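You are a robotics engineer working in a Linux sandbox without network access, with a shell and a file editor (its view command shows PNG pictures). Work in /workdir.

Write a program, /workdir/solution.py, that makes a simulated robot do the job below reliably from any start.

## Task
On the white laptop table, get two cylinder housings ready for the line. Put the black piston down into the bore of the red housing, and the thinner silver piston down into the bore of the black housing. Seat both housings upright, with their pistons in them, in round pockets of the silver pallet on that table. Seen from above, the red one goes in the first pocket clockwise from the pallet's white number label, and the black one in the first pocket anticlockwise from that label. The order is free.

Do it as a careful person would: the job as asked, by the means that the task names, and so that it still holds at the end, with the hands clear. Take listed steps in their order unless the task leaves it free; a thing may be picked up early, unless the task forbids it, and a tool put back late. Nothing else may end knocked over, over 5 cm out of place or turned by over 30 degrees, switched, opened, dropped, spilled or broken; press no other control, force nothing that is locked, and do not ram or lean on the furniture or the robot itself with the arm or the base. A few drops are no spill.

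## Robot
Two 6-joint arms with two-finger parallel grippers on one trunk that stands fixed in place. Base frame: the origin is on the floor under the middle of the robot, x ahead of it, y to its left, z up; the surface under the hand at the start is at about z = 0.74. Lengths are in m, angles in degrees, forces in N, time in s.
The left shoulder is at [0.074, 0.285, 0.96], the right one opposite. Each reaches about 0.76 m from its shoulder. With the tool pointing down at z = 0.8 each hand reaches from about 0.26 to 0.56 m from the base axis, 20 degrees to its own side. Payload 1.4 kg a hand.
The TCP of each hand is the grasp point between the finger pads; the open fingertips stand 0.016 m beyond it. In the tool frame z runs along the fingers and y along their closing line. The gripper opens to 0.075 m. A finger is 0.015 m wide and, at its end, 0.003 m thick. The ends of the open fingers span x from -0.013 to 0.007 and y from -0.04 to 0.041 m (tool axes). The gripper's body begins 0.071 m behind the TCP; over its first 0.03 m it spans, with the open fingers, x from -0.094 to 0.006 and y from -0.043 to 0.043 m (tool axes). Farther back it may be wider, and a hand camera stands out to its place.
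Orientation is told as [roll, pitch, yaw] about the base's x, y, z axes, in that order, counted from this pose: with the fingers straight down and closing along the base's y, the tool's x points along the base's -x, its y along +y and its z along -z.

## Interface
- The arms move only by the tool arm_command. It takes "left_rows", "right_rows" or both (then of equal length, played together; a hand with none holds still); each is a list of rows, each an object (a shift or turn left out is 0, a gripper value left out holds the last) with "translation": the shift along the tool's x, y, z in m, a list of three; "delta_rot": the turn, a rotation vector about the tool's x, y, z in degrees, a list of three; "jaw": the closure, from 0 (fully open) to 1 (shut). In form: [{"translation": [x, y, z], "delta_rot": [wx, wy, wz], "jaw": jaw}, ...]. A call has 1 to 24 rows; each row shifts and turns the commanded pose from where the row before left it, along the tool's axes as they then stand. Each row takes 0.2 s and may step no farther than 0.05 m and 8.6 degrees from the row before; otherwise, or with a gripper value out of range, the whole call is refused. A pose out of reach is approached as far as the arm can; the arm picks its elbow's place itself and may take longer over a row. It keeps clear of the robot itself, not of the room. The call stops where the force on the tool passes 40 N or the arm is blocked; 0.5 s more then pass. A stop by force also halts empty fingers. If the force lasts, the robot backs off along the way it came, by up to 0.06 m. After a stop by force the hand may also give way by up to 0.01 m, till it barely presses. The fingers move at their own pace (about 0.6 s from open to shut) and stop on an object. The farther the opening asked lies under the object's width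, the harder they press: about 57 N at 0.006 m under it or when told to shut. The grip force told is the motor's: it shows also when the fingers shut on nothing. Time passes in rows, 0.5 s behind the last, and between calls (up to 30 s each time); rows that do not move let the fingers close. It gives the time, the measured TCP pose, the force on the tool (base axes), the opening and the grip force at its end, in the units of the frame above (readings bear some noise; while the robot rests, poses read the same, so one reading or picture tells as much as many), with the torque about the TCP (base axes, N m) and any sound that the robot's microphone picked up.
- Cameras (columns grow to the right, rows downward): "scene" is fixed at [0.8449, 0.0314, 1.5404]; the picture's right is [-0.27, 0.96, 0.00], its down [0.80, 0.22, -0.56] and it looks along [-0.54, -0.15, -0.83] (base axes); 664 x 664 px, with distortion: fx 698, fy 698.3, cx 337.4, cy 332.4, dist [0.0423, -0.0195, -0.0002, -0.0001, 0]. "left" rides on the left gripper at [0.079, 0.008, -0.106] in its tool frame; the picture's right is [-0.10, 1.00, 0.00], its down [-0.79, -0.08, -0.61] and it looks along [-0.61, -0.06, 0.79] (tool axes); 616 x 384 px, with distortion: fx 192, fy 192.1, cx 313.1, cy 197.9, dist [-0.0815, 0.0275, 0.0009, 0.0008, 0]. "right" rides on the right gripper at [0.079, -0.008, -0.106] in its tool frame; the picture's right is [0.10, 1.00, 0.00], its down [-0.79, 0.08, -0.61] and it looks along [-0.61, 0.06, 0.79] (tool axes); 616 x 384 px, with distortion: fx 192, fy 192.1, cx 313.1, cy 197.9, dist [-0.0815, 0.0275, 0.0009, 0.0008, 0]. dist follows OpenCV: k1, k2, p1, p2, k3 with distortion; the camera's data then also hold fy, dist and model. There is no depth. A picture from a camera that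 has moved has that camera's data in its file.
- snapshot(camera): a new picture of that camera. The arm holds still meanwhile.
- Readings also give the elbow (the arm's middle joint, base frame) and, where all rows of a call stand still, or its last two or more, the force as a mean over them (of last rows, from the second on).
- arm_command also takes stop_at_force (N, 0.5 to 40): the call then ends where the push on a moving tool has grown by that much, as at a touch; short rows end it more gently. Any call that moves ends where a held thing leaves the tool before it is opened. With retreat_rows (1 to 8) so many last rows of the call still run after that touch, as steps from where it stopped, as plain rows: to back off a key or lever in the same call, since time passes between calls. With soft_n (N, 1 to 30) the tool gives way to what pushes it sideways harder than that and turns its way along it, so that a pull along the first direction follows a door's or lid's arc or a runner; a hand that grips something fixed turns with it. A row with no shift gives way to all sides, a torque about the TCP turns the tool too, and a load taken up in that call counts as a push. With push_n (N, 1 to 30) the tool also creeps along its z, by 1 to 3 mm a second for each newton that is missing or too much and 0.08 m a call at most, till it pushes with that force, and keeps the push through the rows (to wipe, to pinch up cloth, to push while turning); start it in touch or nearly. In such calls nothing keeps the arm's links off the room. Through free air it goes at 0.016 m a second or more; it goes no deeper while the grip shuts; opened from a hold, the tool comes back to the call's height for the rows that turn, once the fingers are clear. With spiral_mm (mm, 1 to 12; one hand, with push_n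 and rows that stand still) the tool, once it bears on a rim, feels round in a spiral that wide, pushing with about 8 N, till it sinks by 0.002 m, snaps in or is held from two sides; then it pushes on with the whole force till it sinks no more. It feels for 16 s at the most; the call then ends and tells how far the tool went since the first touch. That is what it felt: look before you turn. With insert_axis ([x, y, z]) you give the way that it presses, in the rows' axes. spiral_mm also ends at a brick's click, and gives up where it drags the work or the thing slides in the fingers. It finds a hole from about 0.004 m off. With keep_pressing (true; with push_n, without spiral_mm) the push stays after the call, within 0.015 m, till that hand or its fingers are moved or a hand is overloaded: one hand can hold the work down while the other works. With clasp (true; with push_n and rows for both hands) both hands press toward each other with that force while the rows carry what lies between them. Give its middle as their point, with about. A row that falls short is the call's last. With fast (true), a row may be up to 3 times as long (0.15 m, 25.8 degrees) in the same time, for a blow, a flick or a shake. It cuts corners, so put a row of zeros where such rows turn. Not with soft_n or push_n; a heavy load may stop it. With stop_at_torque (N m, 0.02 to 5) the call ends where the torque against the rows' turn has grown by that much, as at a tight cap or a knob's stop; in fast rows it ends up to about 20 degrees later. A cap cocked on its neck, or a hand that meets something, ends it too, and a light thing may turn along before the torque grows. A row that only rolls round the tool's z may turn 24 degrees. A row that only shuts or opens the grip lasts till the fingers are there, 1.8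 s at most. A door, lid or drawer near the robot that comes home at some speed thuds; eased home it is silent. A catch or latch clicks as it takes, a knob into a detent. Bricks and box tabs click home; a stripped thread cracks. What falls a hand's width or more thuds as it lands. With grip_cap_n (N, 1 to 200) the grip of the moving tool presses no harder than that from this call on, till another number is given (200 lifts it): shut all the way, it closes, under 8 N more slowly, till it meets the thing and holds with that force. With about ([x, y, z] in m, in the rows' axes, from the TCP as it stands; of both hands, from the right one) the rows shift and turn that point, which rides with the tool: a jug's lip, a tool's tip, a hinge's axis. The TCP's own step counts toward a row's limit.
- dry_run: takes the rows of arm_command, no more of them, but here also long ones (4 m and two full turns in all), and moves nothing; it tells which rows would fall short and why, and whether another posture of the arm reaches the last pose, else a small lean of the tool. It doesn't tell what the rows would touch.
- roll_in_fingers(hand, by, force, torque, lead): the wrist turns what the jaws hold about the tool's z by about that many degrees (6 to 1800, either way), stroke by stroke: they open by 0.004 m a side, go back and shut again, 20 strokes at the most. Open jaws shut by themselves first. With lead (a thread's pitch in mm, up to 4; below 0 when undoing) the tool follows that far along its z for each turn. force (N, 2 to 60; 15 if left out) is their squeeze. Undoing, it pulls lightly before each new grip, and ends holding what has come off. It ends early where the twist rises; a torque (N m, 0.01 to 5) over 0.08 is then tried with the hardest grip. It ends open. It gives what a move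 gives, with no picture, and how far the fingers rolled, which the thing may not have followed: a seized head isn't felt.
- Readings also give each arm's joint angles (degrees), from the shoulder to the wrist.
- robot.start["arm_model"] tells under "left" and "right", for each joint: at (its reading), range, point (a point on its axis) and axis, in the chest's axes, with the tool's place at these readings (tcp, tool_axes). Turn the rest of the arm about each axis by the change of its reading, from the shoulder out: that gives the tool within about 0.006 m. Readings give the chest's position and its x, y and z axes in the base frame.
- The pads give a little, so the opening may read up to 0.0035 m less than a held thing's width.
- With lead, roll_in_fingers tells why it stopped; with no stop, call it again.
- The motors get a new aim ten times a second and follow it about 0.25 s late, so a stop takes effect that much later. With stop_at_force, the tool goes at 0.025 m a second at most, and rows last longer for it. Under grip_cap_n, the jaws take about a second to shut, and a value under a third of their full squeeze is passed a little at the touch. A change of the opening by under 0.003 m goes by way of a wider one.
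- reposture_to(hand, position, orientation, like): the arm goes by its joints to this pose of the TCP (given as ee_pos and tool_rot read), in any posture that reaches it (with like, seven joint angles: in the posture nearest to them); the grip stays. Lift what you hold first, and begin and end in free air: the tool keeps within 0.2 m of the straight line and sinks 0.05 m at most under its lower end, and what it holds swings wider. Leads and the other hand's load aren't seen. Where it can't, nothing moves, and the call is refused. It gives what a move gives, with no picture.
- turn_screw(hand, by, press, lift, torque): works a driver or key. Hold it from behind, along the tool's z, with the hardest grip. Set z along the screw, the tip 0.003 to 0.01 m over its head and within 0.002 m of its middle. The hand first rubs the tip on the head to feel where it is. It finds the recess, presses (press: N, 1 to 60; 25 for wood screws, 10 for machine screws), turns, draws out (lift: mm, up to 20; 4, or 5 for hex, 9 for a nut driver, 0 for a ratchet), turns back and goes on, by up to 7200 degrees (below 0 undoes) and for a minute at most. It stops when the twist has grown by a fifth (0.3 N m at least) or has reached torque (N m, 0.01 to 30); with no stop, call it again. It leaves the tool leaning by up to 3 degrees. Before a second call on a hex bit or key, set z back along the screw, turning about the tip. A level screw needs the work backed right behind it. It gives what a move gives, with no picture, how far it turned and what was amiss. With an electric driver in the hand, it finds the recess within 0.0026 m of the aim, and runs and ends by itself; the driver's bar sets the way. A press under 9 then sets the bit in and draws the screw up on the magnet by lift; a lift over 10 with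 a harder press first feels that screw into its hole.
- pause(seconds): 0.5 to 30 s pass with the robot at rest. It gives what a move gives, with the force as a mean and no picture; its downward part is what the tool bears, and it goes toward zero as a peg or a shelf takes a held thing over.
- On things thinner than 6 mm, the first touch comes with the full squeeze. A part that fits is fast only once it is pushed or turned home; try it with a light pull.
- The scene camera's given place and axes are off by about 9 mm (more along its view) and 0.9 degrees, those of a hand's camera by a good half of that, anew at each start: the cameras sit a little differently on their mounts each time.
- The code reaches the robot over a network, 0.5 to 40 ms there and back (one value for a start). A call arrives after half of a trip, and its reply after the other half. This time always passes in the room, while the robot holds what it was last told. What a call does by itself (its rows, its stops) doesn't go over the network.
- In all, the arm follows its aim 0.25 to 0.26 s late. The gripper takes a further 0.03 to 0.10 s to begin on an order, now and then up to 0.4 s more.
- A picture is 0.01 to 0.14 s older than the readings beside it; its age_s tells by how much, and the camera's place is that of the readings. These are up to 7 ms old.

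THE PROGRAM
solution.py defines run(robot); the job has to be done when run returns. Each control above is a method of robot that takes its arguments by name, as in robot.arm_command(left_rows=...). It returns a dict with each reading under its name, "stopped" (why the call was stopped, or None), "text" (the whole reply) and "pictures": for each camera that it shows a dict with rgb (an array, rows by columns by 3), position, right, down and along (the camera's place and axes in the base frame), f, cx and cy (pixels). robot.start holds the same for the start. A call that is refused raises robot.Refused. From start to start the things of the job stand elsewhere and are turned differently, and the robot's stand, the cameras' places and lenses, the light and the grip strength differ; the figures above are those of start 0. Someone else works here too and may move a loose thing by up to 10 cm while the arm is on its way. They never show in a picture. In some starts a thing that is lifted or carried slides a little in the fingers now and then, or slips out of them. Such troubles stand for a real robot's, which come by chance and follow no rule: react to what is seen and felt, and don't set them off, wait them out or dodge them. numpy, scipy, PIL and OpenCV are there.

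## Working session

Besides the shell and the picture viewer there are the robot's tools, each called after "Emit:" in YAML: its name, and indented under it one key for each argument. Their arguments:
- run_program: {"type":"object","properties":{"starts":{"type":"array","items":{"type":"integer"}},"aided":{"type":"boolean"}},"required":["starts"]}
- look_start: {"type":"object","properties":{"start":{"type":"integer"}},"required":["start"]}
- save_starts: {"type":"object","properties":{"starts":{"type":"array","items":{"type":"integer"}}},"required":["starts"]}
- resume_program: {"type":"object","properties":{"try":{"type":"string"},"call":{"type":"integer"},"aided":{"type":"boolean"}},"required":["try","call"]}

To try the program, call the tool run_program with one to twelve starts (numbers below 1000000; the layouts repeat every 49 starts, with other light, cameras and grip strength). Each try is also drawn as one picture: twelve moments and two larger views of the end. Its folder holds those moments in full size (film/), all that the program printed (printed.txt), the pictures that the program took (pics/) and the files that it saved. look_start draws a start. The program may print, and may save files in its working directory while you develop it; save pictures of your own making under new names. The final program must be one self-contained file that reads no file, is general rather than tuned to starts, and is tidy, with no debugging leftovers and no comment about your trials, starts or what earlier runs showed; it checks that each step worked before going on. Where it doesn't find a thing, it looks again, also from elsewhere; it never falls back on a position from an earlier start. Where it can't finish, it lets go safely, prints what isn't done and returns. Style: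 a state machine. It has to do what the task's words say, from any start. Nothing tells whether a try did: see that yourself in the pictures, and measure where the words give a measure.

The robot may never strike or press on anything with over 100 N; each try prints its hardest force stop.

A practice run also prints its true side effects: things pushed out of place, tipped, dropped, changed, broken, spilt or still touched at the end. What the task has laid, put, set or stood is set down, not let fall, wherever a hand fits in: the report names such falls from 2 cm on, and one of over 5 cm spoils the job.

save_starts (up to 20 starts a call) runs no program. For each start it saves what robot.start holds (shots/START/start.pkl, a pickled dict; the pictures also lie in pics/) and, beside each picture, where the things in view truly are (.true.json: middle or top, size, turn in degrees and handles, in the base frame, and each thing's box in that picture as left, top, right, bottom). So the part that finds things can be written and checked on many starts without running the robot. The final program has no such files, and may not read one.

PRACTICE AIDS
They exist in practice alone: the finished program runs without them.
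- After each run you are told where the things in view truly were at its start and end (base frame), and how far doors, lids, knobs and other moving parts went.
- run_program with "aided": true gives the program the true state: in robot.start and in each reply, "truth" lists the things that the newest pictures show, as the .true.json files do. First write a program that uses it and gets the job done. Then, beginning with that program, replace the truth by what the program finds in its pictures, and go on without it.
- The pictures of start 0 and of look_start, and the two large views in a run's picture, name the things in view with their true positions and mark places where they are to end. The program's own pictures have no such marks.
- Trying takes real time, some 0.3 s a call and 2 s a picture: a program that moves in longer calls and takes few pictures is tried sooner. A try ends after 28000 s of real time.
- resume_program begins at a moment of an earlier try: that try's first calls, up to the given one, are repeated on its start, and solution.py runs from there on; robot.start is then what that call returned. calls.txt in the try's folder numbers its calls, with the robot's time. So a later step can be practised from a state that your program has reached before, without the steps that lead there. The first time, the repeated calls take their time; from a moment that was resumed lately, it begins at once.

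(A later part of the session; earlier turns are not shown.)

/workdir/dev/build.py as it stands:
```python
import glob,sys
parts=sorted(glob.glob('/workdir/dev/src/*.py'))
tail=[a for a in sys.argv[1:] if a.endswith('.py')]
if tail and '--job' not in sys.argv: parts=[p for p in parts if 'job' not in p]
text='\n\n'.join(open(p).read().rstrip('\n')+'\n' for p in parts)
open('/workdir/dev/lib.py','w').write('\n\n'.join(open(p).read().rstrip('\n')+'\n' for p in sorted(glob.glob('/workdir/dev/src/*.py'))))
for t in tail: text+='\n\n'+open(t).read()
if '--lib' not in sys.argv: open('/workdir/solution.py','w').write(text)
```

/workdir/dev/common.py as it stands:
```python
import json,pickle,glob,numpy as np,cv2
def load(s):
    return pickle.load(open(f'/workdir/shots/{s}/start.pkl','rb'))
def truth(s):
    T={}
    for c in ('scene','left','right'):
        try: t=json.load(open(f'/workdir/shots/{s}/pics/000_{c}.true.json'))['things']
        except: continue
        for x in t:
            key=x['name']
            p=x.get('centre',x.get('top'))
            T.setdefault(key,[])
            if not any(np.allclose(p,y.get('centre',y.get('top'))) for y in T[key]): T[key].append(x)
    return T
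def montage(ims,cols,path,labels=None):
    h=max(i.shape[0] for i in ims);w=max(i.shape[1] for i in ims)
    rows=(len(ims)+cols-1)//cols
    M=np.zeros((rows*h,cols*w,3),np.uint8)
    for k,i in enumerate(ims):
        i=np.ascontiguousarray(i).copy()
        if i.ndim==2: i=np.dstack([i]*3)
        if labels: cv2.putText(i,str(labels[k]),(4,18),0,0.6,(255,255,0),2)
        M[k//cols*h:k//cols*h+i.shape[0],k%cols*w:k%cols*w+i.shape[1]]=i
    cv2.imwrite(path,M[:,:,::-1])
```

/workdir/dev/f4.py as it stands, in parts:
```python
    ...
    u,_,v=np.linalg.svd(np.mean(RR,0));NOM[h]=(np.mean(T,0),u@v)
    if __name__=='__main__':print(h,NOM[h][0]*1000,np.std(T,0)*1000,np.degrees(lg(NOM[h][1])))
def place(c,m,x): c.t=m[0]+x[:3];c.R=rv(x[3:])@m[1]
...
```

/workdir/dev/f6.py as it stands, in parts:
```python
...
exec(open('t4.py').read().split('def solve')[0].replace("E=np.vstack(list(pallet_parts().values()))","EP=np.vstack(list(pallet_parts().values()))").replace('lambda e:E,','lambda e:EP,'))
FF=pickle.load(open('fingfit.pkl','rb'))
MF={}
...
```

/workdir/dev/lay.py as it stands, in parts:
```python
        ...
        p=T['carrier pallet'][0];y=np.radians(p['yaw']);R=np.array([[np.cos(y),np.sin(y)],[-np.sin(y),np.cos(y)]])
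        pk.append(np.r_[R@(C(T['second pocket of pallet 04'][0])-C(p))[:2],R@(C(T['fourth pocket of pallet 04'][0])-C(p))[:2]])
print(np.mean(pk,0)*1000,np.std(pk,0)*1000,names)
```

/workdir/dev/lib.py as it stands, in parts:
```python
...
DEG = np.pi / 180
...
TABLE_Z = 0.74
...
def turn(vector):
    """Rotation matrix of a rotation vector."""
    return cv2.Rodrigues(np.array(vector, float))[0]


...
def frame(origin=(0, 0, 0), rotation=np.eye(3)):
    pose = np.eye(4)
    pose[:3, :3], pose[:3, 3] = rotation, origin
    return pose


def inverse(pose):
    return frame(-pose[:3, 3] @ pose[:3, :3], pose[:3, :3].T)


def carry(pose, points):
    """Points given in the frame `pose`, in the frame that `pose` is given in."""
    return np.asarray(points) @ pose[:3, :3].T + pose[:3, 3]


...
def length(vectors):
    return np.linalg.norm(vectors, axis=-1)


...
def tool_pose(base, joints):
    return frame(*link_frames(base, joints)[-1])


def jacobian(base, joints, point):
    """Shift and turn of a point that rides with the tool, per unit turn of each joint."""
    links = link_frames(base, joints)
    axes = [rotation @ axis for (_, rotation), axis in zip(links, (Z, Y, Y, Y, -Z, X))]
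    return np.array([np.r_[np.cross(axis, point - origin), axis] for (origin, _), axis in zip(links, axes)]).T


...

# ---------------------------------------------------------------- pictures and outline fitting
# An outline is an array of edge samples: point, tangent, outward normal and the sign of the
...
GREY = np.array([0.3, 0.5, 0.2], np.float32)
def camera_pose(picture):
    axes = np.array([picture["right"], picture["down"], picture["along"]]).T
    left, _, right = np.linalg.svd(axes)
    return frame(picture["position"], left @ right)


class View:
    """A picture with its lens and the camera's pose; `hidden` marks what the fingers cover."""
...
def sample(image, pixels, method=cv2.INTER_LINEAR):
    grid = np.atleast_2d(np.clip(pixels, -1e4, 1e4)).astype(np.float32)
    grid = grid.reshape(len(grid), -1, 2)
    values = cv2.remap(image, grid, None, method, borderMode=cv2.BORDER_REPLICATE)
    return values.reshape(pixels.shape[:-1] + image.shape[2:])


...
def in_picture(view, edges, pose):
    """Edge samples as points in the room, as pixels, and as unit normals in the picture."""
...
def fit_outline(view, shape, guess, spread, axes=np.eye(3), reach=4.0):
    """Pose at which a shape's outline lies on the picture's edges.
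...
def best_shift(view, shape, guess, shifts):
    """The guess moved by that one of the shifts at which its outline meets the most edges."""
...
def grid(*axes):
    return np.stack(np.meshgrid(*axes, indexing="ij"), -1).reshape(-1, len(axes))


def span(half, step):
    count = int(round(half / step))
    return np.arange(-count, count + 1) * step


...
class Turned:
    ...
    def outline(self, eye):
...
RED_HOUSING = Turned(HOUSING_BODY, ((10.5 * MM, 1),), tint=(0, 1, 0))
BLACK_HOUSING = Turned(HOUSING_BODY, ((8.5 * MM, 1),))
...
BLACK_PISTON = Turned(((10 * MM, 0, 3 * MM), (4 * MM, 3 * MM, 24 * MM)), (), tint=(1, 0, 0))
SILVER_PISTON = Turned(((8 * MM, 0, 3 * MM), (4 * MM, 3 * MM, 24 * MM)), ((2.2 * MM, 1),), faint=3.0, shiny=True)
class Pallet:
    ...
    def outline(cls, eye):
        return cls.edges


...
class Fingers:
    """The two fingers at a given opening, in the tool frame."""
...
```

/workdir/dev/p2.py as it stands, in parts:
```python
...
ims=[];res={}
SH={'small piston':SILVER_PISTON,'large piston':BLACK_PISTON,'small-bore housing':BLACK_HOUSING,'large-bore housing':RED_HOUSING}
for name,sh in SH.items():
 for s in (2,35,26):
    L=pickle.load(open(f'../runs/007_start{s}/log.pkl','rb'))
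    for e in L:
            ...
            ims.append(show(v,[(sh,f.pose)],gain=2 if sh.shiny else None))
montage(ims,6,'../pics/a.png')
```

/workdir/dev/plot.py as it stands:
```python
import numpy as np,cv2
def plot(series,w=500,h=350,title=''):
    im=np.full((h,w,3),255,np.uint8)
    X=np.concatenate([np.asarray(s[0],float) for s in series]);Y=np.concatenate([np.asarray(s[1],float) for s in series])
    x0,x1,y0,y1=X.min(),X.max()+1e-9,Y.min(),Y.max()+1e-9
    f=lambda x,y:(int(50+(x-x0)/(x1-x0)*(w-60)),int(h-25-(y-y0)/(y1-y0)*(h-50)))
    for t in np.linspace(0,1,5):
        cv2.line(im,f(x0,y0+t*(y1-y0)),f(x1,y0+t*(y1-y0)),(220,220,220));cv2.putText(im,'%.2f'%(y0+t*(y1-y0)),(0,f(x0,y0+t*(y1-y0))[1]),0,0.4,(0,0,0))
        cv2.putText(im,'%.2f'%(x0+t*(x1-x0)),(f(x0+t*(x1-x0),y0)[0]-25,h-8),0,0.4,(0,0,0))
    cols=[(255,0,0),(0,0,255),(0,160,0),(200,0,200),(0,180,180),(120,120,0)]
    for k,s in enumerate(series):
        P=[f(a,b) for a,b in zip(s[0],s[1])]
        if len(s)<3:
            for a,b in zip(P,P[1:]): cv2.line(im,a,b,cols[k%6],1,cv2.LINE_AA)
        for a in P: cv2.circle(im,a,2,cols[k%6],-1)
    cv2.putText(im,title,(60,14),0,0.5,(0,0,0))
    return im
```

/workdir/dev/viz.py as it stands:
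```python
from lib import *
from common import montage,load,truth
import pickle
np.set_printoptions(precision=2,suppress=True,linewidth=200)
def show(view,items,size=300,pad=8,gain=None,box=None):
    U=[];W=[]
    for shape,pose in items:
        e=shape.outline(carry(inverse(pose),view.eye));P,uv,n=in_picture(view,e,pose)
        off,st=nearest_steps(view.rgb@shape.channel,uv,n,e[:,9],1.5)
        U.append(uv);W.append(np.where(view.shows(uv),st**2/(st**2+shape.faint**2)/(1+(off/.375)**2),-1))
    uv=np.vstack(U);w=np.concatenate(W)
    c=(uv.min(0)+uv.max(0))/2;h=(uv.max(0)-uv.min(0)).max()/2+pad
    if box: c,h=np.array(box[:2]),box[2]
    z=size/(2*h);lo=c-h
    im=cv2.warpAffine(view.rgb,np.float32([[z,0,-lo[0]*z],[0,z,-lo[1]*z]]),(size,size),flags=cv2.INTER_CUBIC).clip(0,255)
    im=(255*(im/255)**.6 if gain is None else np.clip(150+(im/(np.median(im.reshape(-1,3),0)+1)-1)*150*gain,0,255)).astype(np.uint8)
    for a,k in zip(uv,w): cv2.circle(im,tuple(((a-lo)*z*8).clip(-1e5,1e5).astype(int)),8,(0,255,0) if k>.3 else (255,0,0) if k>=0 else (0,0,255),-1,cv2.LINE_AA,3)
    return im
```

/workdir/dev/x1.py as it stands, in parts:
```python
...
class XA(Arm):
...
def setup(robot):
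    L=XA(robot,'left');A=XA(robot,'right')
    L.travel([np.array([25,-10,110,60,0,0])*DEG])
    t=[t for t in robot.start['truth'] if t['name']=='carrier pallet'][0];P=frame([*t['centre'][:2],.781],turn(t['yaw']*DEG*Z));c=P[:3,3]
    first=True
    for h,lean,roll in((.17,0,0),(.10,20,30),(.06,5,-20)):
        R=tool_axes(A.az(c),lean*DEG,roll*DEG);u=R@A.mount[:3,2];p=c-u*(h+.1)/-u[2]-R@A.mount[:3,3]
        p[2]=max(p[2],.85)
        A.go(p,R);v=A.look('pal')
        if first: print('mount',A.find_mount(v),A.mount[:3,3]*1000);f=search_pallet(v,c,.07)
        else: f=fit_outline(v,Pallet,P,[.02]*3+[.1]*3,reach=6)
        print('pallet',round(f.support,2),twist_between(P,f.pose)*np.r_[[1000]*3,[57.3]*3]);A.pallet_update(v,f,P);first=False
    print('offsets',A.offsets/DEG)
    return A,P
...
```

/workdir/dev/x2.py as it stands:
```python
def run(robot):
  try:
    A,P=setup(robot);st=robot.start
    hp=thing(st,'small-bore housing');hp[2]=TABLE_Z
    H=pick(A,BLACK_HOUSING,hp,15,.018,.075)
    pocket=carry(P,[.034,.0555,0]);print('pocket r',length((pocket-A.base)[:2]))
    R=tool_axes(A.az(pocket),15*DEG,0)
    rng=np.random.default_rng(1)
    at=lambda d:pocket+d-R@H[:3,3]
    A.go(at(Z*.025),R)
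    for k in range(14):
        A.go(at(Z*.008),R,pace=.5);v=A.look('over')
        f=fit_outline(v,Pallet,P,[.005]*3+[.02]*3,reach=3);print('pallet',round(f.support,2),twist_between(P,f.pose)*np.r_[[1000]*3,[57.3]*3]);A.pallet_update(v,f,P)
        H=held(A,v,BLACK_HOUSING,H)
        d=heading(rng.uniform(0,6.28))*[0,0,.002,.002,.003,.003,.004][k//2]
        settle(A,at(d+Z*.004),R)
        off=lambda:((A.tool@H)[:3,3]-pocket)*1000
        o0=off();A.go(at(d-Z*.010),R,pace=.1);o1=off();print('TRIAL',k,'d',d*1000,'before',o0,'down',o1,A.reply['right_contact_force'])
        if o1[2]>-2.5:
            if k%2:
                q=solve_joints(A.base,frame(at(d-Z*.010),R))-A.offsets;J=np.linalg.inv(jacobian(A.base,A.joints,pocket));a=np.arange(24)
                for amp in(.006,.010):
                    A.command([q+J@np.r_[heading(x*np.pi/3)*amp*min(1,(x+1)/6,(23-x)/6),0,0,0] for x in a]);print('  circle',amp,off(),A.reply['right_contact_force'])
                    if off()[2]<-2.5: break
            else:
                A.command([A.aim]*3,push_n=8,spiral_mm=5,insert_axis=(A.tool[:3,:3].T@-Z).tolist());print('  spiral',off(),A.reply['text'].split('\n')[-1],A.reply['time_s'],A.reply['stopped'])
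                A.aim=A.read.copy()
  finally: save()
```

```bash
cd /workdir/runs; head -75 010_start2/printed.txt | cut -c1-220; echo; head -60 010_start35/printed.txt | cut -c1-260
```

```text
mount True [ 74.4  -13.25 -99.95]
pallet 0.7 [-0.36  2.27 -0.91  1.35 -0.05 -0.88]
pallet 0.59 [-0.85  2.21  4.92  0.09  0.36 -0.21]
pallet 0.73 [-0.39 -1.81 -2.84 -0.39  0.12  0.01]
offsets [ 0.33  0.38 -0.47  0.49  0.98 -0.74]
   find r20 sc 0.93 sup 0.83 dz -5.2 [ 480.91 -177.14  740.  ]
   find r20 sc 0.95 sup 0.70 dz 1.5 [ 479.17 -177.43  740.  ]
   grasp err [1.34 0.47 0.99]
   find r20 sc 0.94 sup 0.67 dz 0.6 [ 478.72 -177.53  740.  ]
   grasp err [1.64 0.52 0.64]
   width 0.0392 15.9 [4.94 0.94 1.07]
   held 0.65 [ 8.82  0.36 22.56] [-0.24 -0.01 -0.97] change [-0.37  0.36  0.18 -0.12 -2.02  0.03]
pocket r 0.3170261002362055
pallet 0.48 [ 2.52  2.51  2.88  0.64 -0.44 -0.14]
   held 0.61 [ 8.79  0.38 22.57] [-0.23 -0.01 -0.97] change [-0.04  0.02  0.01  0.06 -0.19 -0.01]
   settle [-0.13 -0.84 -0.56] [-0.17  0.13 -0.05  0.15 -0.22 -0.34]
TRIAL 0 d [-0. -0.  0.] before [-0.23 -0.88  3.45] down [ 0.99  1.47 -2.96] [-1.1, -0.2, 8.8]
pallet 0.54 [ 0.21  0.27  0.7   0.   -0.07  0.03]
   held 0.57 [ 8.96  0.37 22.24] [-0.26 -0.   -0.96] change [ 0.17 -0.01 -0.34  0.21  1.86 -0.06]
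   settle [ 0.13 -0.4   0.33] [-0.09 -0.02 -0.07  0.17 -0.04  0.04]
TRIAL 1 d [ 0. -0.  0.] before [ 0.08 -0.4   4.33] down [ 0.08  0.18 -3.33] [0.0, -0.1, 8.2]
pallet 0.53 [-0.16  0.4   0.42  0.05 -0.06  0.01]
   held 0.55 [ 9.09  0.31 21.97] [-0.26  0.   -0.97] change [ 0.13 -0.07 -0.27  0.18 -0.31 -0.05]
   settle [-2.53 -2.03 -1.74] [-0.05 -0.03  0.5  -0.06 -0.12  0.1 ]
   settle [ 0.65  0.49 -0.06] [-0.03  0.17 -0.23  0.09 -0.04  0.01]
TRIAL 2 d [0. 0. 0.] before [0.63 0.5  3.95] down [-0.04 -0.3  -3.17] [-0.6, -0.2, 8.6]
pallet 0.53 [-0.27 -0.03  0.4  -0.06  0.14 -0.01]
   held 0.55 [ 9.    0.26 21.98] [-0.26  0.   -0.97] change [-0.09 -0.04  0.01  0.1   0.09 -0.03]
   settle [0.45 0.31 0.7 ] [-0.03 -0.01 -0.18  0.18 -0.02  0.01]
TRIAL 3 d [ 0. -0.  0.] before [0.45 0.32 4.7 ] down [ 1.36  1.23 -4.78] [-0.8, -0.6, 6.4]
pallet 0.54 [-0.29  0.2   0.03 -0.04  0.03  0.07]
   held 0.54 [10.    0.35 21.96] [-0.36  0.   -0.93] change [ 1.    0.09 -0.01  0.1   5.84 -0.04]
   settle [-0.03 -0.1  -0.65] [-0.08  0.27 -0.22  0.22 -0.15 -0.1 ]
TRIAL 4 d [-0.76  1.85  0.  ] before [-0.9   1.71  3.37] down [-1.09  0.75 -4.96] [0.4, -0.4, 6.8]
pallet 0.51 [ 0.16 -0.16  0.18  0.03 -0.03 -0.08]
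   held 0.54 [10.23  0.34 21.52] [-0.36  0.01 -0.93] change [ 0.23 -0.01 -0.44  0.05  0.05 -0.02]
   settle [-1.86 -1.37 -1.44] [ 0.02  0.21  0.06  0.31 -0.05 -0.03]
   settle [ 0.43  0.14 -0.55] [ 0.    0.29 -0.27  0.17  0.08  0.04]
TRIAL 5 d [-1.77  0.93  0.  ] before [-1.38  1.    3.46] down [-0.83  1.99 -4.95] [-1.5, -2.1, 6.6]
pallet 0.53 [ 0.09 -0.29 -0.01 -0.05  0.1  -0.08]
   held 0.53 [10.32  0.29 21.31] [-0.37  0.01 -0.93] change [ 0.09 -0.05 -0.21 -0.01  0.57  0.  ]
   settle [-1.08 -1.07 -1.85] [-0.08  0.26  0.14 -0.03 -0.15 -0.07]
   settle [0.41 1.65 0.55] [ 0.21  0.29 -0.59  0.46  0.12  0.21]
   settle [ 1.41  0.45 -0.67] [-0.17  0.17 -0.03 -0.38 -0.15 -0.06]
TRIAL 6 d [ 0.93 -1.77  0.  ] before [ 2.37 -1.22  3.31] down [ 1.3  -0.92 -3.  ] [-0.9, -0.9, 8.4]
pallet 0.57 [-0.98  1.31  0.25  0.03 -0.09  0.27]
   held 0.55 [ 9.94  0.28 21.1 ] [-0.33  0.01 -0.94] change [-0.38 -0.   -0.21  0.07 -2.11 -0.02]
   settle [ 0.51 -0.7  -0.16] [-0.16  0.14 -0.17  0.22 -0.04 -0.11]
TRIAL 7 d [-1.68  1.08  0.  ] before [-1.23  0.33  3.85] down [-0.15  2.59 -5.06] [0.5, -0.4, 6.9]
pallet 0.54 [-0.12 -0.1   0.06 -0.05 -0.11 -0.05]
   held 0.55 [ 9.97  0.35 21.12] [-0.35  0.01 -0.93] change [ 0.03  0.07  0.02 -0.05  1.31  0.02]
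   settle [ 0.36  1.88 -0.19] [ 0.19  0.44 -0.59  0.34 -0.02  0.03]
   settle [1.26 1.48 0.6 ] [-0.02  0.11 -0.31 -0.01 -0.12  0.02]
   settle [-0.14  0.28 -0.78] [ 0.09  0.12  0.06 -0.19  0.14  0.22]
TRIAL 8 d [-2.86 -0.91  0.  ] before [-2.98 -0.65  3.22] down [-3.58 -0.98 -4.31] [-4.2, -3.4, 7.3]
pallet 0.54 [ 0.45 -0.52 -0.12 -0.02 -0.1  -0.14]
   held 0.49 [10.09  0.49 20.45] [-0.37 -0.   -0.93] change [ 0.12  0.14 -0.66 -0.43  0.7   0.17]
   settle [0.57 2.09 0.2 ] [ 0.02  0.37 -0.6   0.34 -0.33  0.1 ]
   settle [-0.32 -0.12 -0.76] [ 0.04  0.27 -0.2   0.24  0.07  0.12]
TRIAL 9 d [2.96 0.52 0.  ] before [2.55 0.31 3.26] down [ 3.83  2.02 -2.65] [-1.6, -1.7, 8.9]
pallet 0.57 [-0.64  0.68  0.03  0.01 -0.07  0.14]
   held 0.58 [ 9.3   0.33 20.96] [-0.26 -0.   -0.96] change [-0.79 -0.16  0.5   0.01 -6.21 -0.  ]
   settle [1.26 2.78 0.75] [ 0.15  0.26 -0.57  0.13 -0.12  0.1 ]
   settle [-1.03 -0.03 -1.22] [ 0.14  0.19  0.06 -0.04  0.07  0.1 ]
   settle [-0.64  0.37 -1.83] [ 0.1   0.45 -0.14  0.01 -0.01  0.15]
TRIAL 10 d [ 0.06 -3.    0.  ] before [-0.69 -2.7   2.19] down [ 0.85 -1.51 -3.11] [-2.3, -1.4, 7.9]
pallet 0.53 [-0.28  0.47 -0.12 -0.08  0.03  0.05]
   held 0.58 [ 8.96  0.36 21.23] [-0.24 -0.   -0.97] change [-0.34  0.03  0.27  0.   -1.12  0.  ]
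   settle [-0.7   0.71 -0.74] [ 0.16  0.24 -0.14  0.09 -0.01  0.15]
TRIAL 11 d [-2.92 -0.71  0.  ] before [-3.68 -0.03  3.27] down [-1.32  0.52 -3.22] [-1.1, -1.4, 7.9]
pallet 0.53 [ 0.76 -0.9   0.14  0.05 -0.02 -0.16]
   held 0.55 [ 9.    0.39 21.04] [-0.25 -0.   -0.97] change [ 0.04  0.03 -0.19 -0.11  0.27  0.03]
   settle [ 0.12  0.21 -1.16] [-0.02  0.42 -0.3   0.17 -0.04  0.08]
TRIAL 12 d [-1.92  3.51  0.  ] before [-1.9   3.67  2.86] down [-0.71  5.44 -2.81] [-1.4, -2.7, 8.1]
pallet 0.53 [ 0.29 -0.47  0.16  0.01  0.1  -0.07]

mount True [  81.93  -11.6  -108.23]
pallet 0.67 [-1.71 -3.84 -2.79  0.06  0.96 -1.29]
pallet 0.58 [-0.52  3.81  1.09  0.74  0.28  0.08]
pallet 0.7 [ 0.51 -0.7   0.76 -0.88 -0.21 -0.17]
offsets [ 0.37 -0.62  0.88 -0.96  0.42 -1.19]
   find r20 sc 0.89 sup 0.82 dz -4.9 [ 475.21 -224.73  740.  ]
   find r20 sc 0.90 sup 0.68 dz 0.5 [ 474.16 -223.5   740.  ]
   grasp err [0.87 0.36 4.06]
   find r20 sc 0.89 sup 0.65 dz 1.4 [ 473.9  -222.97  740.  ]
   grasp err [ 0.84 -0.23  3.21]
   width 0.0394 17.4 [6.03 1.31 2.83]
   held 0.28 [10.38  0.18 23.93] [-0.28  0.   -0.96] change [-0.55  0.18  0.22  0.08  0.39 -0.02]
pocket r 0.3830160933840055
pallet 0.32 [-4.44  0.67  6.24 -0.81 -1.57 -0.5 ]
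   held 0.28 [10.86  0.14 24.2 ] [-0.28  0.   -0.96] change [ 0.48 -0.03  0.28 -0.04 -0.13  0.01]
   settle [ 0.59 -0.66 -0.29] [-0.09  0.06 -0.02 -0.04  0.06 -0.12]
TRIAL 0 d [-0. -0.  0.] before [ 0.62 -0.7   3.71] down [3.34 1.46 0.69] [1.7, -0.1, 9.1]
  spiral [ 7.36  4.99 -5.13] chest axes: [[1.0, 0.0, 0.0001], [0.0, 1.0, 0.0], [-0.0001, 0.0, 1.0]] 41.8 None
pallet 0.55 [ 1.59  2.26 -5.03  1.06  1.78  0.62]
   held 0.49 [13.65  0.45 26.11] [-0.44  0.   -0.9 ] change [ 2.79  0.31  1.91  0.02  9.59 -0.01]
   settle [-5.91 -2.69 -8.61] [0.29 1.14 0.3  0.34 0.42 0.32]
   settle [-6.4  -3.6  -8.48] [ 0.01  0.65  1.11 -0.39 -0.14 -0.05]
   settle [-11.22  -5.27  -7.22] [ 0.07  0.72  0.57  1.56 -0.28  0.51]
TRIAL 1 d [ 0. -0.  0.] before [-12.54  -5.84  -2.86] down [-15.28  -7.46 -12.74] [3.5, 0.5, 14.6]
pallet 0.39 [1.65 0.96 0.73 1.14 0.3  0.04]
   held 0.14 [11.86  0.74 25.79] [-0.47  0.   -0.88] change [-1.79  0.29 -0.32  0.12  2.   -0.06]
   settle [-30.25 -15.74 -17.56] [ 0.4   1.73  1.8   4.05 -0.18  0.23]
   settle [-21.41  -8.49 -16.09] [ 0.38  1.7   1.36  2.1  -0.52  0.69]
   settle [-11.56  -3.14 -12.64] [ 0.29  1.76  0.32  1.07 -0.51  0.3 ]
TRIAL 2 d [0. 0. 0.] before [-12.99  -3.75  -8.33] down [-15.26  -5.16 -12.34] [2.4, 2.1, 12.6]
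pallet 0.36 [ 2.13  0.8  -0.65  1.39  0.24 -0.16]
   held 0.18 [10.03  0.9  25.09] [-0.49  0.   -0.87] change [-1.83  0.16 -0.7   0.07  1.33 -0.04]
   settle [-35.58 -17.5  -17.86] [0.76 1.89 1.73 5.3  0.16 0.57]
   settle [-21.32  -9.08 -15.07] [ 0.14  1.72  1.07  2.59 -0.92  0.44]
   settle [ -8.99  -3.53 -12.27] [ 0.02  1.58  0.56  0.35 -0.56  0.2 ]
TRIAL 3 d [ 0. -0.  0.] before [-10.12  -3.92  -8.09] down [-11.25  -3.6  -11.89] [3.0, 1.4, 15.3]
pallet 0.35 [ 1.74  0.05 -0.19  1.03  0.38 -0.23]
   held 0.23 [ 9.34  0.98 24.78] [-0.44  0.01 -0.9 ] change [-0.69  0.08 -0.31  0.05 -3.27 -0.03]
   settle [-33.87 -17.76 -18.73] [ 0.35  1.97  1.82  4.79 -0.36  0.56]
   settle [-24.85 -10.35 -16.09] [ 0.59  1.74  1.32  3.01 -0.24  0.68]
   settle [ -8.02  -1.9  -10.57] [ 0.16  1.45  0.33  0.39 -0.57  0.13]
TRIAL 4 d [-0.76  1.85  0.  ] before [-9.75 -0.38 -6.44] down [-12.03  -2.18 -11.62] [0.7, 1.8, 15.3]
pallet 0.39 [ 3.2   1.88 -1.97  1.18  0.3  -0.01]
   held 0.22 [ 8.86  0.9  24.53] [-0.39  0.01 -0.92] change [-0.47 -0.08 -0.25 -0.02 -3.09  0.01]
   settle [-33.75 -15.85 -18.44] [ 0.61  1.95  1.76  4.61 -0.36  0.48]
   settle [-27.34 -11.66 -16.74] [ 0.54  1.68  1.64  3.19 -0.47  0.59]
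   settle [ -8.63  -4.29 -11.43] [-0.02  1.65  0.23  0.85 -0.38  0.21]
TRIAL 5 d [-1.77  0.93  0.  ] before [-11.54  -3.87  -7.29] down [-13.92  -3.21 -10.97] [2.9, 0.8, 13.8]
pallet 0.27 [ 1.92  0.82  0.6   1.48  0.15 -0.65]
   held 0.27 [ 8.51  0.95 23.92] [-0.34  0.   -0.94] change [-0.36  0.05 -0.61 -0.05 -2.75  0.02]
   settle [-40.07 -18.37 -27.76] [ 0.61  2.8   3.06  3.47 -0.76  0.31]
   settle [-19.76  -7.63 -16.5 ] [ 0.54  2.34  0.43  2.67 -0.07  0.72]
   settle [-6.24 -2.52 -7.47] [ 0.1   1.2  -0.09  0.94 -0.18  0.07]
TRIAL 6 d [ 0.93 -1.77  0.  ] before [-6.12 -4.71 -3.38] down [-43.54 -26.01 -39.15] [0.1, 0.6, 1.2]
pallet 0.11 [-1.21  5.81 -1.04 -1.33  1.47  0.21]
   held 0.30 [ 8.32  2.15 21.7 ] [-0.24  0.01 -0.97] change [-0.19  1.2  -2.22  0.24 -6.28 -0.06]
   settle [-40.32 -18.53 -32.23] [ 0.62  3.9   2.55  3.5  -0.81  0.41]
   settle [-18.73  -9.22 -15.33] [ 0.15  1.7   1.18  1.88 -0.39  0.42]
   settle [-8.88 -3.86 -9.02] [ 0.15  1.11  0.47  0.8  -0.1   0.4 ]
TRIAL 7 d [-1.68  1.08  0.  ] before [-11.41  -3.22  -4.89] down [-17.83  -6.9  -11.45] [-1.6, -0.6, 16.2]
```

```bash
cd /workdir/dev
python - <<'E'
from viz import *
A=[];B=[];D=[]
for s in range(49):
    T=truth(s)
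    try: a=np.array(T['second pocket of pallet 04'][0]['top']);b=np.array(T['fourth pocket of pallet 04'][0]['top']);p=T['carrier pallet'][0]
    except: continue
    R=turn(p['yaw']*DEG*Z);A.append((a-p['centre'])@R);B.append((b-p['centre'])@R);D.append(length(a-b))
print(np.mean(A,0)*1000,np.mean(B,0)*1000,np.mean(D)*1000,np.std(D)*1000/7)
L=pickle.load(open('../runs/010_start2/log.pkl','rb'))
for e in L[:14]:
    if e['k']=='cmd': print(e['t'],len(e['aims']),(e['aims'][-1]-e['read'])/DEG,e['f'])
    else: print(e['tag'])
L=pickle.load(open('../runs/010_start35/log.pkl','rb'))
for e in L:
    if e['k']=='cmd' and 'spiral_mm' in e['o']: print(e['text']);break
# edge profiles
from plot import plot
P=[]
for s in (2,35,26,10):
    L=pickle.load(open(f'../runs/007_start{s}/log.pkl','rb'))
    e=[e for e in L if 'snap' in e and e['tag']=='small-bore housing'][1]
    Pc=e['snap']['pictures']['right'];v=View(Pc,camera_pose(Pc));c=np.array(truth(s)['small-bore housing'][0]['centre']);c[2]=TABLE_Z;sh=BLACK_HOUSING
    g,sc=best_shift(v,sh,frame(c),grid(span(.03,.001),span(.03,.001),[0]));f=fit_outline(v,sh,g,[.01]*3+[.015]*3,reach=3)
    E=sh.outline(carry(inverse(f.pose),v.eye));E=E[(E[:,2]>.024)&(length(E[:,:2])>.019)];_,uv,n=in_picture(v,E,f.pose);t=np.arange(-5,5.01,.25)
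    pr=sample(v.rgb[...,1].copy(),uv[:,None]+t[:,None]*n[:,None],cv2.INTER_CUBIC).mean(0)
    P.append(plot([(t,pr,0),(t[1:]-.125,np.diff(pr)*6,0)],title=str(s)))
montage(P,2,'../pics/a.png')
E
```

```text
[34.14 54.99 17.  ] [ 33.98 -56.05  17.  ] 111.04442891273528 0.056522810080115574
3.4 14 [-0.06 -0.16  0.33 -0.36  0.31  0.18] [2.5, -0.5, 1.3]
5.0 5 [ 0.23  0.38 -0.85  0.88  0.14 -0.26] [-3.5, -2.2, -1.4]
pal
7.2 5 [ 0.16 -0.5   0.3   0.03  0.33  0.33] [2.7, 1.7, 1.7]
pal
9.2 7 [-0.03  0.22 -0.39  0.13 -0.27 -0.4 ] [-5.3, -3.4, 0.1]
pal
10.1 1 [-0.07  0.05 -0.02  0.01 -0.1  -0.07] [-0.5, -1.6, -0.6]
11.8 6 [-0.24  0.42 -0.31 -0.3   0.15  0.34] [-7.1, -1.4, 0.3]
pre
12.9 2 [-0.05  0.74 -0.45 -0.34 -0.14 -0.17] [-5.5, -1.0, 1.8]
pre2
14.1 3 [ 0.05  0.38  0.05 -0.97  0.46 -0.14] [-5.2, -1.8, 2.3]
at
time_s: 41.8
left_ee_pos: [0.3025, 0.4123, 0.9946]
left_tool_rot: [-0.2, -20.0, 24.9]
left_contact_force: [1.8, 0.5, 0.9]
left_mean force: [1.64, 0.43, 0.99]
left_wrist_torque: [0.02, 0.05, 0.02]
left_width: 0.075
left_grip_force: 0.1
left_joint angles: [-24.9, -9.9, 0.0, 110.2, 59.7, 89.8, -0.1]
left_elbow: [0.0385, 0.2881, 1.2205]
right_ee_pos: [0.3814, -0.0871, 0.8041]
right_tool_rot: [-1.3, -23.5, 31.3]
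right_contact_force: [2.7, -1.5, 10.1]
right_mean force: [0.56, 0.13, 10.14]
right_wrist_torque: [0.03, 0.17, 0.08]
right_width: 0.0392
right_grip_force: 17.5
right_joint angles: [34.3, 25.3, 0.0, 116.9, 14.4, 92.5, 2.8]
right_elbow: [0.1699, -0.2252, 1.1987]
right joints allow a turn about the tool's z of: [120.0, -120.0]
the right tool went since the first touch: [0.0021, 0.0015, -0.0051]
chest position: [-0.0, 0.0, 0.9599]
chest axes: [[1.0, 0.0, 0.0001], [0.0, 1.0, 0.0], [-0.0001, 0.0, 1.0]]
```

View /workdir/pics/a.png

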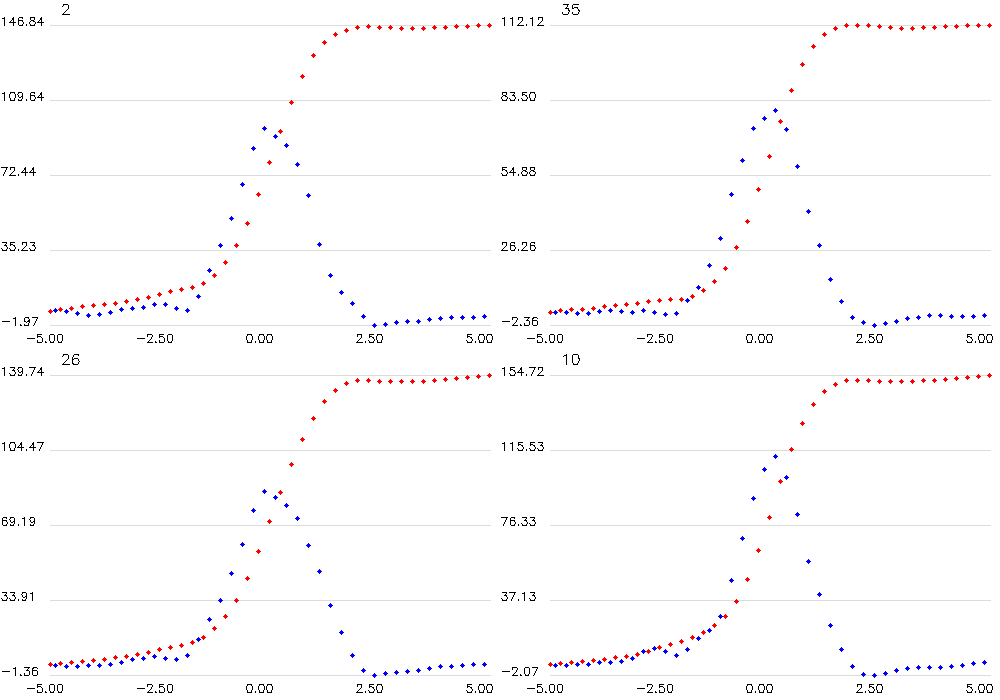

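```bash
cd /workdir/dev; python build.py --lib; cat > p3.py <<'E'
from viz import *
from scipy.optimize import least_squares
import dataclasses
out=pickle.load(open('t2.pkl','rb'))
SH={'small piston':SILVER_PISTON,'large piston':BLACK_PISTON,'small-bore housing':BLACK_HOUSING,'large-bore housing':RED_HOUSING}
rows={}
for s,q,qc,c,p,R,info,pt,Rt,r in out:
    if s==10: continue
    pic=dict(rgb=c.rgb,f=c.f[0],fy=c.f[1],cx=c.c[0],cy=c.c[1],dist=c.d);v=View(pic,frame(c.t,c.R))
    f=fit_outline(v,Pallet,frame(p,R),[.02]*3+[.1]*3,reach=2)
    if f.support<.5 or f.seen<.8: continue
    v.pose=frame(pt,Rt)@inverse(f.pose)@v.pose
    for name,sh in SH.items():
        c0=np.array(truth(s)[name][0]['centre']);c0[2]=TABLE_Z
        g,sc=best_shift(v,sh,frame(c0),grid(span(.006,.001),span(.006,.001),[0]))
        ff=fit_outline(v,sh,g,[.02]*3+[.003]*3,reach=2)
        if ff.support>.5 and ff.seen>.95 and sc>.6:
            d=length(c0-v.eye);d1=length(ff.pose[:3,3]-v.eye)
            rows.setdefault((name,s),[]).append((d*1000,(d1/d-1)*100,*(ff.pose[:3,3]-c0)*1000))
for k in sorted(rows):
    a=np.array(sorted(rows[k]));print(k,len(a),'range',a[:,0].round(),'\n   too far %',a[:,1].round(1))
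E
python p3.py
```

```text
('large piston', 2) 9 range [279. 303. 331. 350. 381. 384. 447. 454. 455.] 
   too far % [4.1 4.2 4.8 6.7 6.7 7.6 7.1 7.4 7.5]
('large piston', 26) 4 range [340. 347. 380. 401.] 
   too far % [7.7 6.1 5.3 6.5]
('large piston', 35) 4 range [400. 464. 469. 551.] 
   too far % [5.  6.6 6.  6.6]
('large-bore housing', 2) 7 range [379. 395. 420. 422. 491. 500. 509.] 
   too far % [2.9 4.5 6.  3.4 6.  5.6 4.3]
('large-bore housing', 26) 3 range [316. 357. 371.] 
   too far % [3.2 6.  4. ]
('large-bore housing', 35) 5 range [338. 384. 387. 398. 481.] 
   too far % [3.1 5.5 2.8 4.  5.2]
('small piston', 2) 3 range [395. 428. 525.] 
   too far % [0.7 0.8 1.1]
('small piston', 26) 2 range [444. 445.] 
   too far % [1.9 1.7]
('small piston', 35) 3 range [396. 402. 408.] 
   too far % [2.4 1.4 0.7]
('small-bore housing', 2) 13 range [240. 248. 267. 292. 311. 327. 330. 341. 358. 381. 392. 393. 400.] 
   too far % [2.4 2.1 3.  3.7 3.9 3.4 3.4 4.  3.6 3.9 4.3 4.1 4.5]
('small-bore housing', 26) 5 range [263. 290. 318. 331. 355.] 
   too far % [2.2 3.2 2.9 3.3 2.2]
('small-bore housing', 35) 9 range [277. 293. 308. 329. 330. 334. 341. 379. 415.] 
   too far % [2.3 2.4 3.2 2.7 2.6 3.6 2.9 3.5 4.2]
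```

```bash
cd /workdir/dev; cat > p4.py <<'E'
from viz import *
import lib
def make(gam,k):
  def nearest_steps(image, pixels, normals, signs, reach):
    offsets = np.arange(-reach - 1.5, reach + 1.6, 0.5)
    rays = pixels[:, None] + offsets[:, None] * normals[:, None]
    sideways = (normals[:, ::-1] * [0.7, -0.7])[:, None]
    profile = sum(sample(image, rays + j * sideways, cv2.INTER_CUBIC) for j in (-1, 0, 1)) / 3
    profile=(profile.clip(1)/130)**gam*130/gam
    slope = profile[:, 2:] - profile[:, :-2];raw=slope
    slope = np.where(signs[:, None] == 0, np.abs(slope), slope * signs[:, None])
    before, peak, after, offsets = slope[:, :-2], slope[:, 1:-1], slope[:, 2:], offsets[2:-2]
    merit = peak * ((peak >= before) & (peak >= after) & (peak > 0)) * np.exp(-0.5 * (offsets / reach) ** 2)
    best = (np.arange(len(pixels)), merit.argmax(1))
    bend = np.minimum((before - 2 * peak + after)[best], -1e-6)
    found = merit[best] > 0
    o=(offsets[best[1]] + 0.25 * (before - after)[best] / bend)
    a,b=(sample(image,pixels+(o+d)[:,None]*normals).clip(1) for d in(-1.5,1.5))
    o=o+k*(b-a)/(b+a)
    return found * o, found * peak[best]
  return nearest_steps
if __name__=='__main__':
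 out=pickle.load(open('t2.pkl','rb'))
 SH={'small piston':SILVER_PISTON,'large piston':BLACK_PISTON,'small-bore housing':BLACK_HOUSING,'large-bore housing':RED_HOUSING}
 FF=pickle.load(open('fingfit.pkl','rb'));from f4 import NOM
 ST=[load(s) for s in range(60)]
 for gam,k in((1,0),(1,.55),(1.6,0),(2.2,0)):
  lib.nearest_steps=make(gam,k);rows={}
  for s,q,qc,c,p,R,info,pt,Rt,r in out:
    if s==10: continue
    pic=dict(rgb=c.rgb,f=c.f[0],fy=c.f[1],cx=c.c[0],cy=c.c[1],dist=c.d);v=View(pic,frame(c.t,c.R))
    f=fit_outline(v,Pallet,frame(p,R),[.02]*3+[.1]*3,reach=2)
    if f.support<.4 or f.seen<.8: continue
    v.pose=frame(pt,Rt)@inverse(f.pose)@v.pose
    for name,sh in SH.items():
        c0=np.array(truth(s)[name][0]['centre']);c0[2]=TABLE_Z
        g,sc=best_shift(v,sh,frame(c0),grid(span(.006,.001),span(.006,.001),[0]))
        ff=fit_outline(v,sh,g,[.05]*3+[.003]*3,reach=2)
        if ff.support>.45 and ff.seen>.95 and sc>.6:
            d=length(c0-v.eye);d1=length(ff.pose[:3,3]-v.eye)
            rows.setdefault((name,s),[]).append((d1/d-1)*100*.3/d)
  print(gam,k,' | '.join('%s %s %.1f+-%.1f'%(n[0][:9],n[1],np.median(rows[n]),np.std(rows[n])) for n in sorted(rows)))
  B=[]
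  for s in range(60):
    for h in('right','left'):
        v=View(ST[s]['pictures'][h],frame(*NOM[h]));p,R=FF[s,h];F=Fingers(.075)
        f=fit_outline(v,F,frame(p-[0,0,.0018],R),[.01]*3+[.005]*3,reach=2)
        E=F.outline(0);_,uv,n=in_picture(v,E,f.pose);o,st=lib.nearest_steps(v.rgb@GREY,uv,n,E[:,9],1.5)
        if f.support>.6: 
            g=st>15;side=np.sign(E[:,7]*E[:,1]);B.append((np.median(o[g&(side>0)])+np.median(o[g&(side<0)]))/2)
  print('   finger bias',len(B),np.nanmean(B),np.nanstd(B))
E
python p4.py
```

```text
1 0 large pis 2 5.7+-0.8 | large pis 26 5.3+-1.1 | large pis 35 4.5+-0.6 | large-bor 2 3.5+-0.7 | large-bor 26 3.3+-0.9 | large-bor 35 3.0+-0.7 | small pis 2 0.7+-0.2 | small pis 26 1.3+-0.1 | small pis 35 0.9+-0.9 | small-bor 2 3.2+-0.3 | small-bor 26 2.7+-0.5 | small-bor 35 2.6+-0.3
   finger bias 111 -0.025802022837839642 0.04252406608993926
1 0.55 large pis 2 1.0+-0.5 | large pis 26 1.4+-0.4 | large pis 35 0.4+-0.2 | large-bor 2 1.3+-0.4 | large-bor 26 2.0+-0.8 | large-bor 35 1.3+-0.6 | small pis 2 -0.3+-0.2 | small pis 26 0.8+-0.2 | small pis 35 0.1+-0.6 | small-bor 2 0.9+-0.5 | small-bor 26 1.4+-0.3 | small-bor 35 0.8+-0.3
   finger bias 106 0.06002906080522076 0.046033909908534607
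1.6 0 large pis 2 2.3+-0.2 | large pis 26 2.6+-0.4 | large pis 35 1.7+-0.1 | large-bor 2 1.5+-0.3 | large-bor 26 2.2+-0.7 | large-bor 35 1.7+-0.6 | small pis 2 0.0+-0.1 | small pis 26 0.9+-0.2 | small pis 35 0.4+-0.7 | small-bor 2 1.5+-0.4 | small-bor 26 1.8+-0.3 | small-bor 35 1.4+-0.3
   finger bias 104 0.03395036705655467 0.030932938608991843
2.2 0 large pis 2 0.7+-0.3 | large pis 26 0.5+-0.6 | large pis 35 0.2+-0.2 | large-bor 2 0.8+-0.3 | large-bor 26 1.3+-0.2 | large-bor 35 0.9+-0.6 | small pis 2 -0.5+-0.6 | small pis 26 0.5+-0.3 | small pis 35 0.3+-0.6 | small-bor 2 0.5+-0.6 | small-bor 26 1.2+-0.3 | small-bor 35 0.4+-0.5
   finger bias 92 0.07490866164905591 0.02962328576449706
```

```bash
cd /workdir/dev; cat > k1.py <<'E'
from viz import *
from plot import plot
b=np.array([.06,-.3,.96]);ims=[]
for runs in (('008_start2','008_start35','008_start26','007_start10'),):
  ser=[[] for _ in range(6)]
  for run in runs:
    D=[];T=[]
    for e in pickle.load(open(f'../runs/{run}/log.pkl','rb')):
        if 'snap' in e or e['tag']=='start': continue
        r=e['r'];o=np.array([0,0,0,0,np.pi/2,0]);q=e['q']-o;d=e['qc']-e['q']
        if abs(d).max()>.05: continue
        J=jacobian(b,q,tool_pose(b,q)[:3,3]);T.append(-J.T@np.r_[r['right_contact_force'],r['right_wrist_torque']]);D.append(d)
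    D=np.array(D);T=np.array(T)
    print(run,len(D),'kp',np.array([np.polyfit(D[:,j],T[:,j],1)[0] for j in range(6)]),'mean',D.mean(0)/DEG,'p90',np.percentile(abs(D),90,0)/DEG)
    for j in range(6): ser[j].append((D[:,j]/DEG,T[:,j],0))
  montage([plot(s,title='joint %d'%(j+1)) for j,s in enumerate(ser)],3,'../pics/a.png')
E
python k1.py
```

```text
008_start2 33 kp [  0.7    3.15 127.57 -28.86  -2.    10.96] mean [ 0.05 -0.01  0.01 -0.08 -0.03  0.05] p90 [0.26 0.83 0.8  0.7  0.52 0.44]
008_start35 34 kp [ 28.81   0.1   56.62 -42.6    2.33  14.19] mean [-0.13  0.09 -0.18  0.06 -0.2   0.05] p90 [0.38 1.16 1.19 0.86 0.58 0.37]
008_start26 36 kp [ 84.18   9.31  93.19 -64.89   2.58   9.29] mean [-0.05 -0.1   0.    0.02 -0.07 -0.02] p90 [0.27 1.07 0.93 0.76 0.51 0.48]
007_start10 38 kp [ 35.99   2.06  69.85 -46.15  -5.51   9.26] mean [-0.07  0.23 -0.28  0.17 -0.05  0.03] p90 [0.42 1.18 1.19 0.8  0.34 0.31]
```

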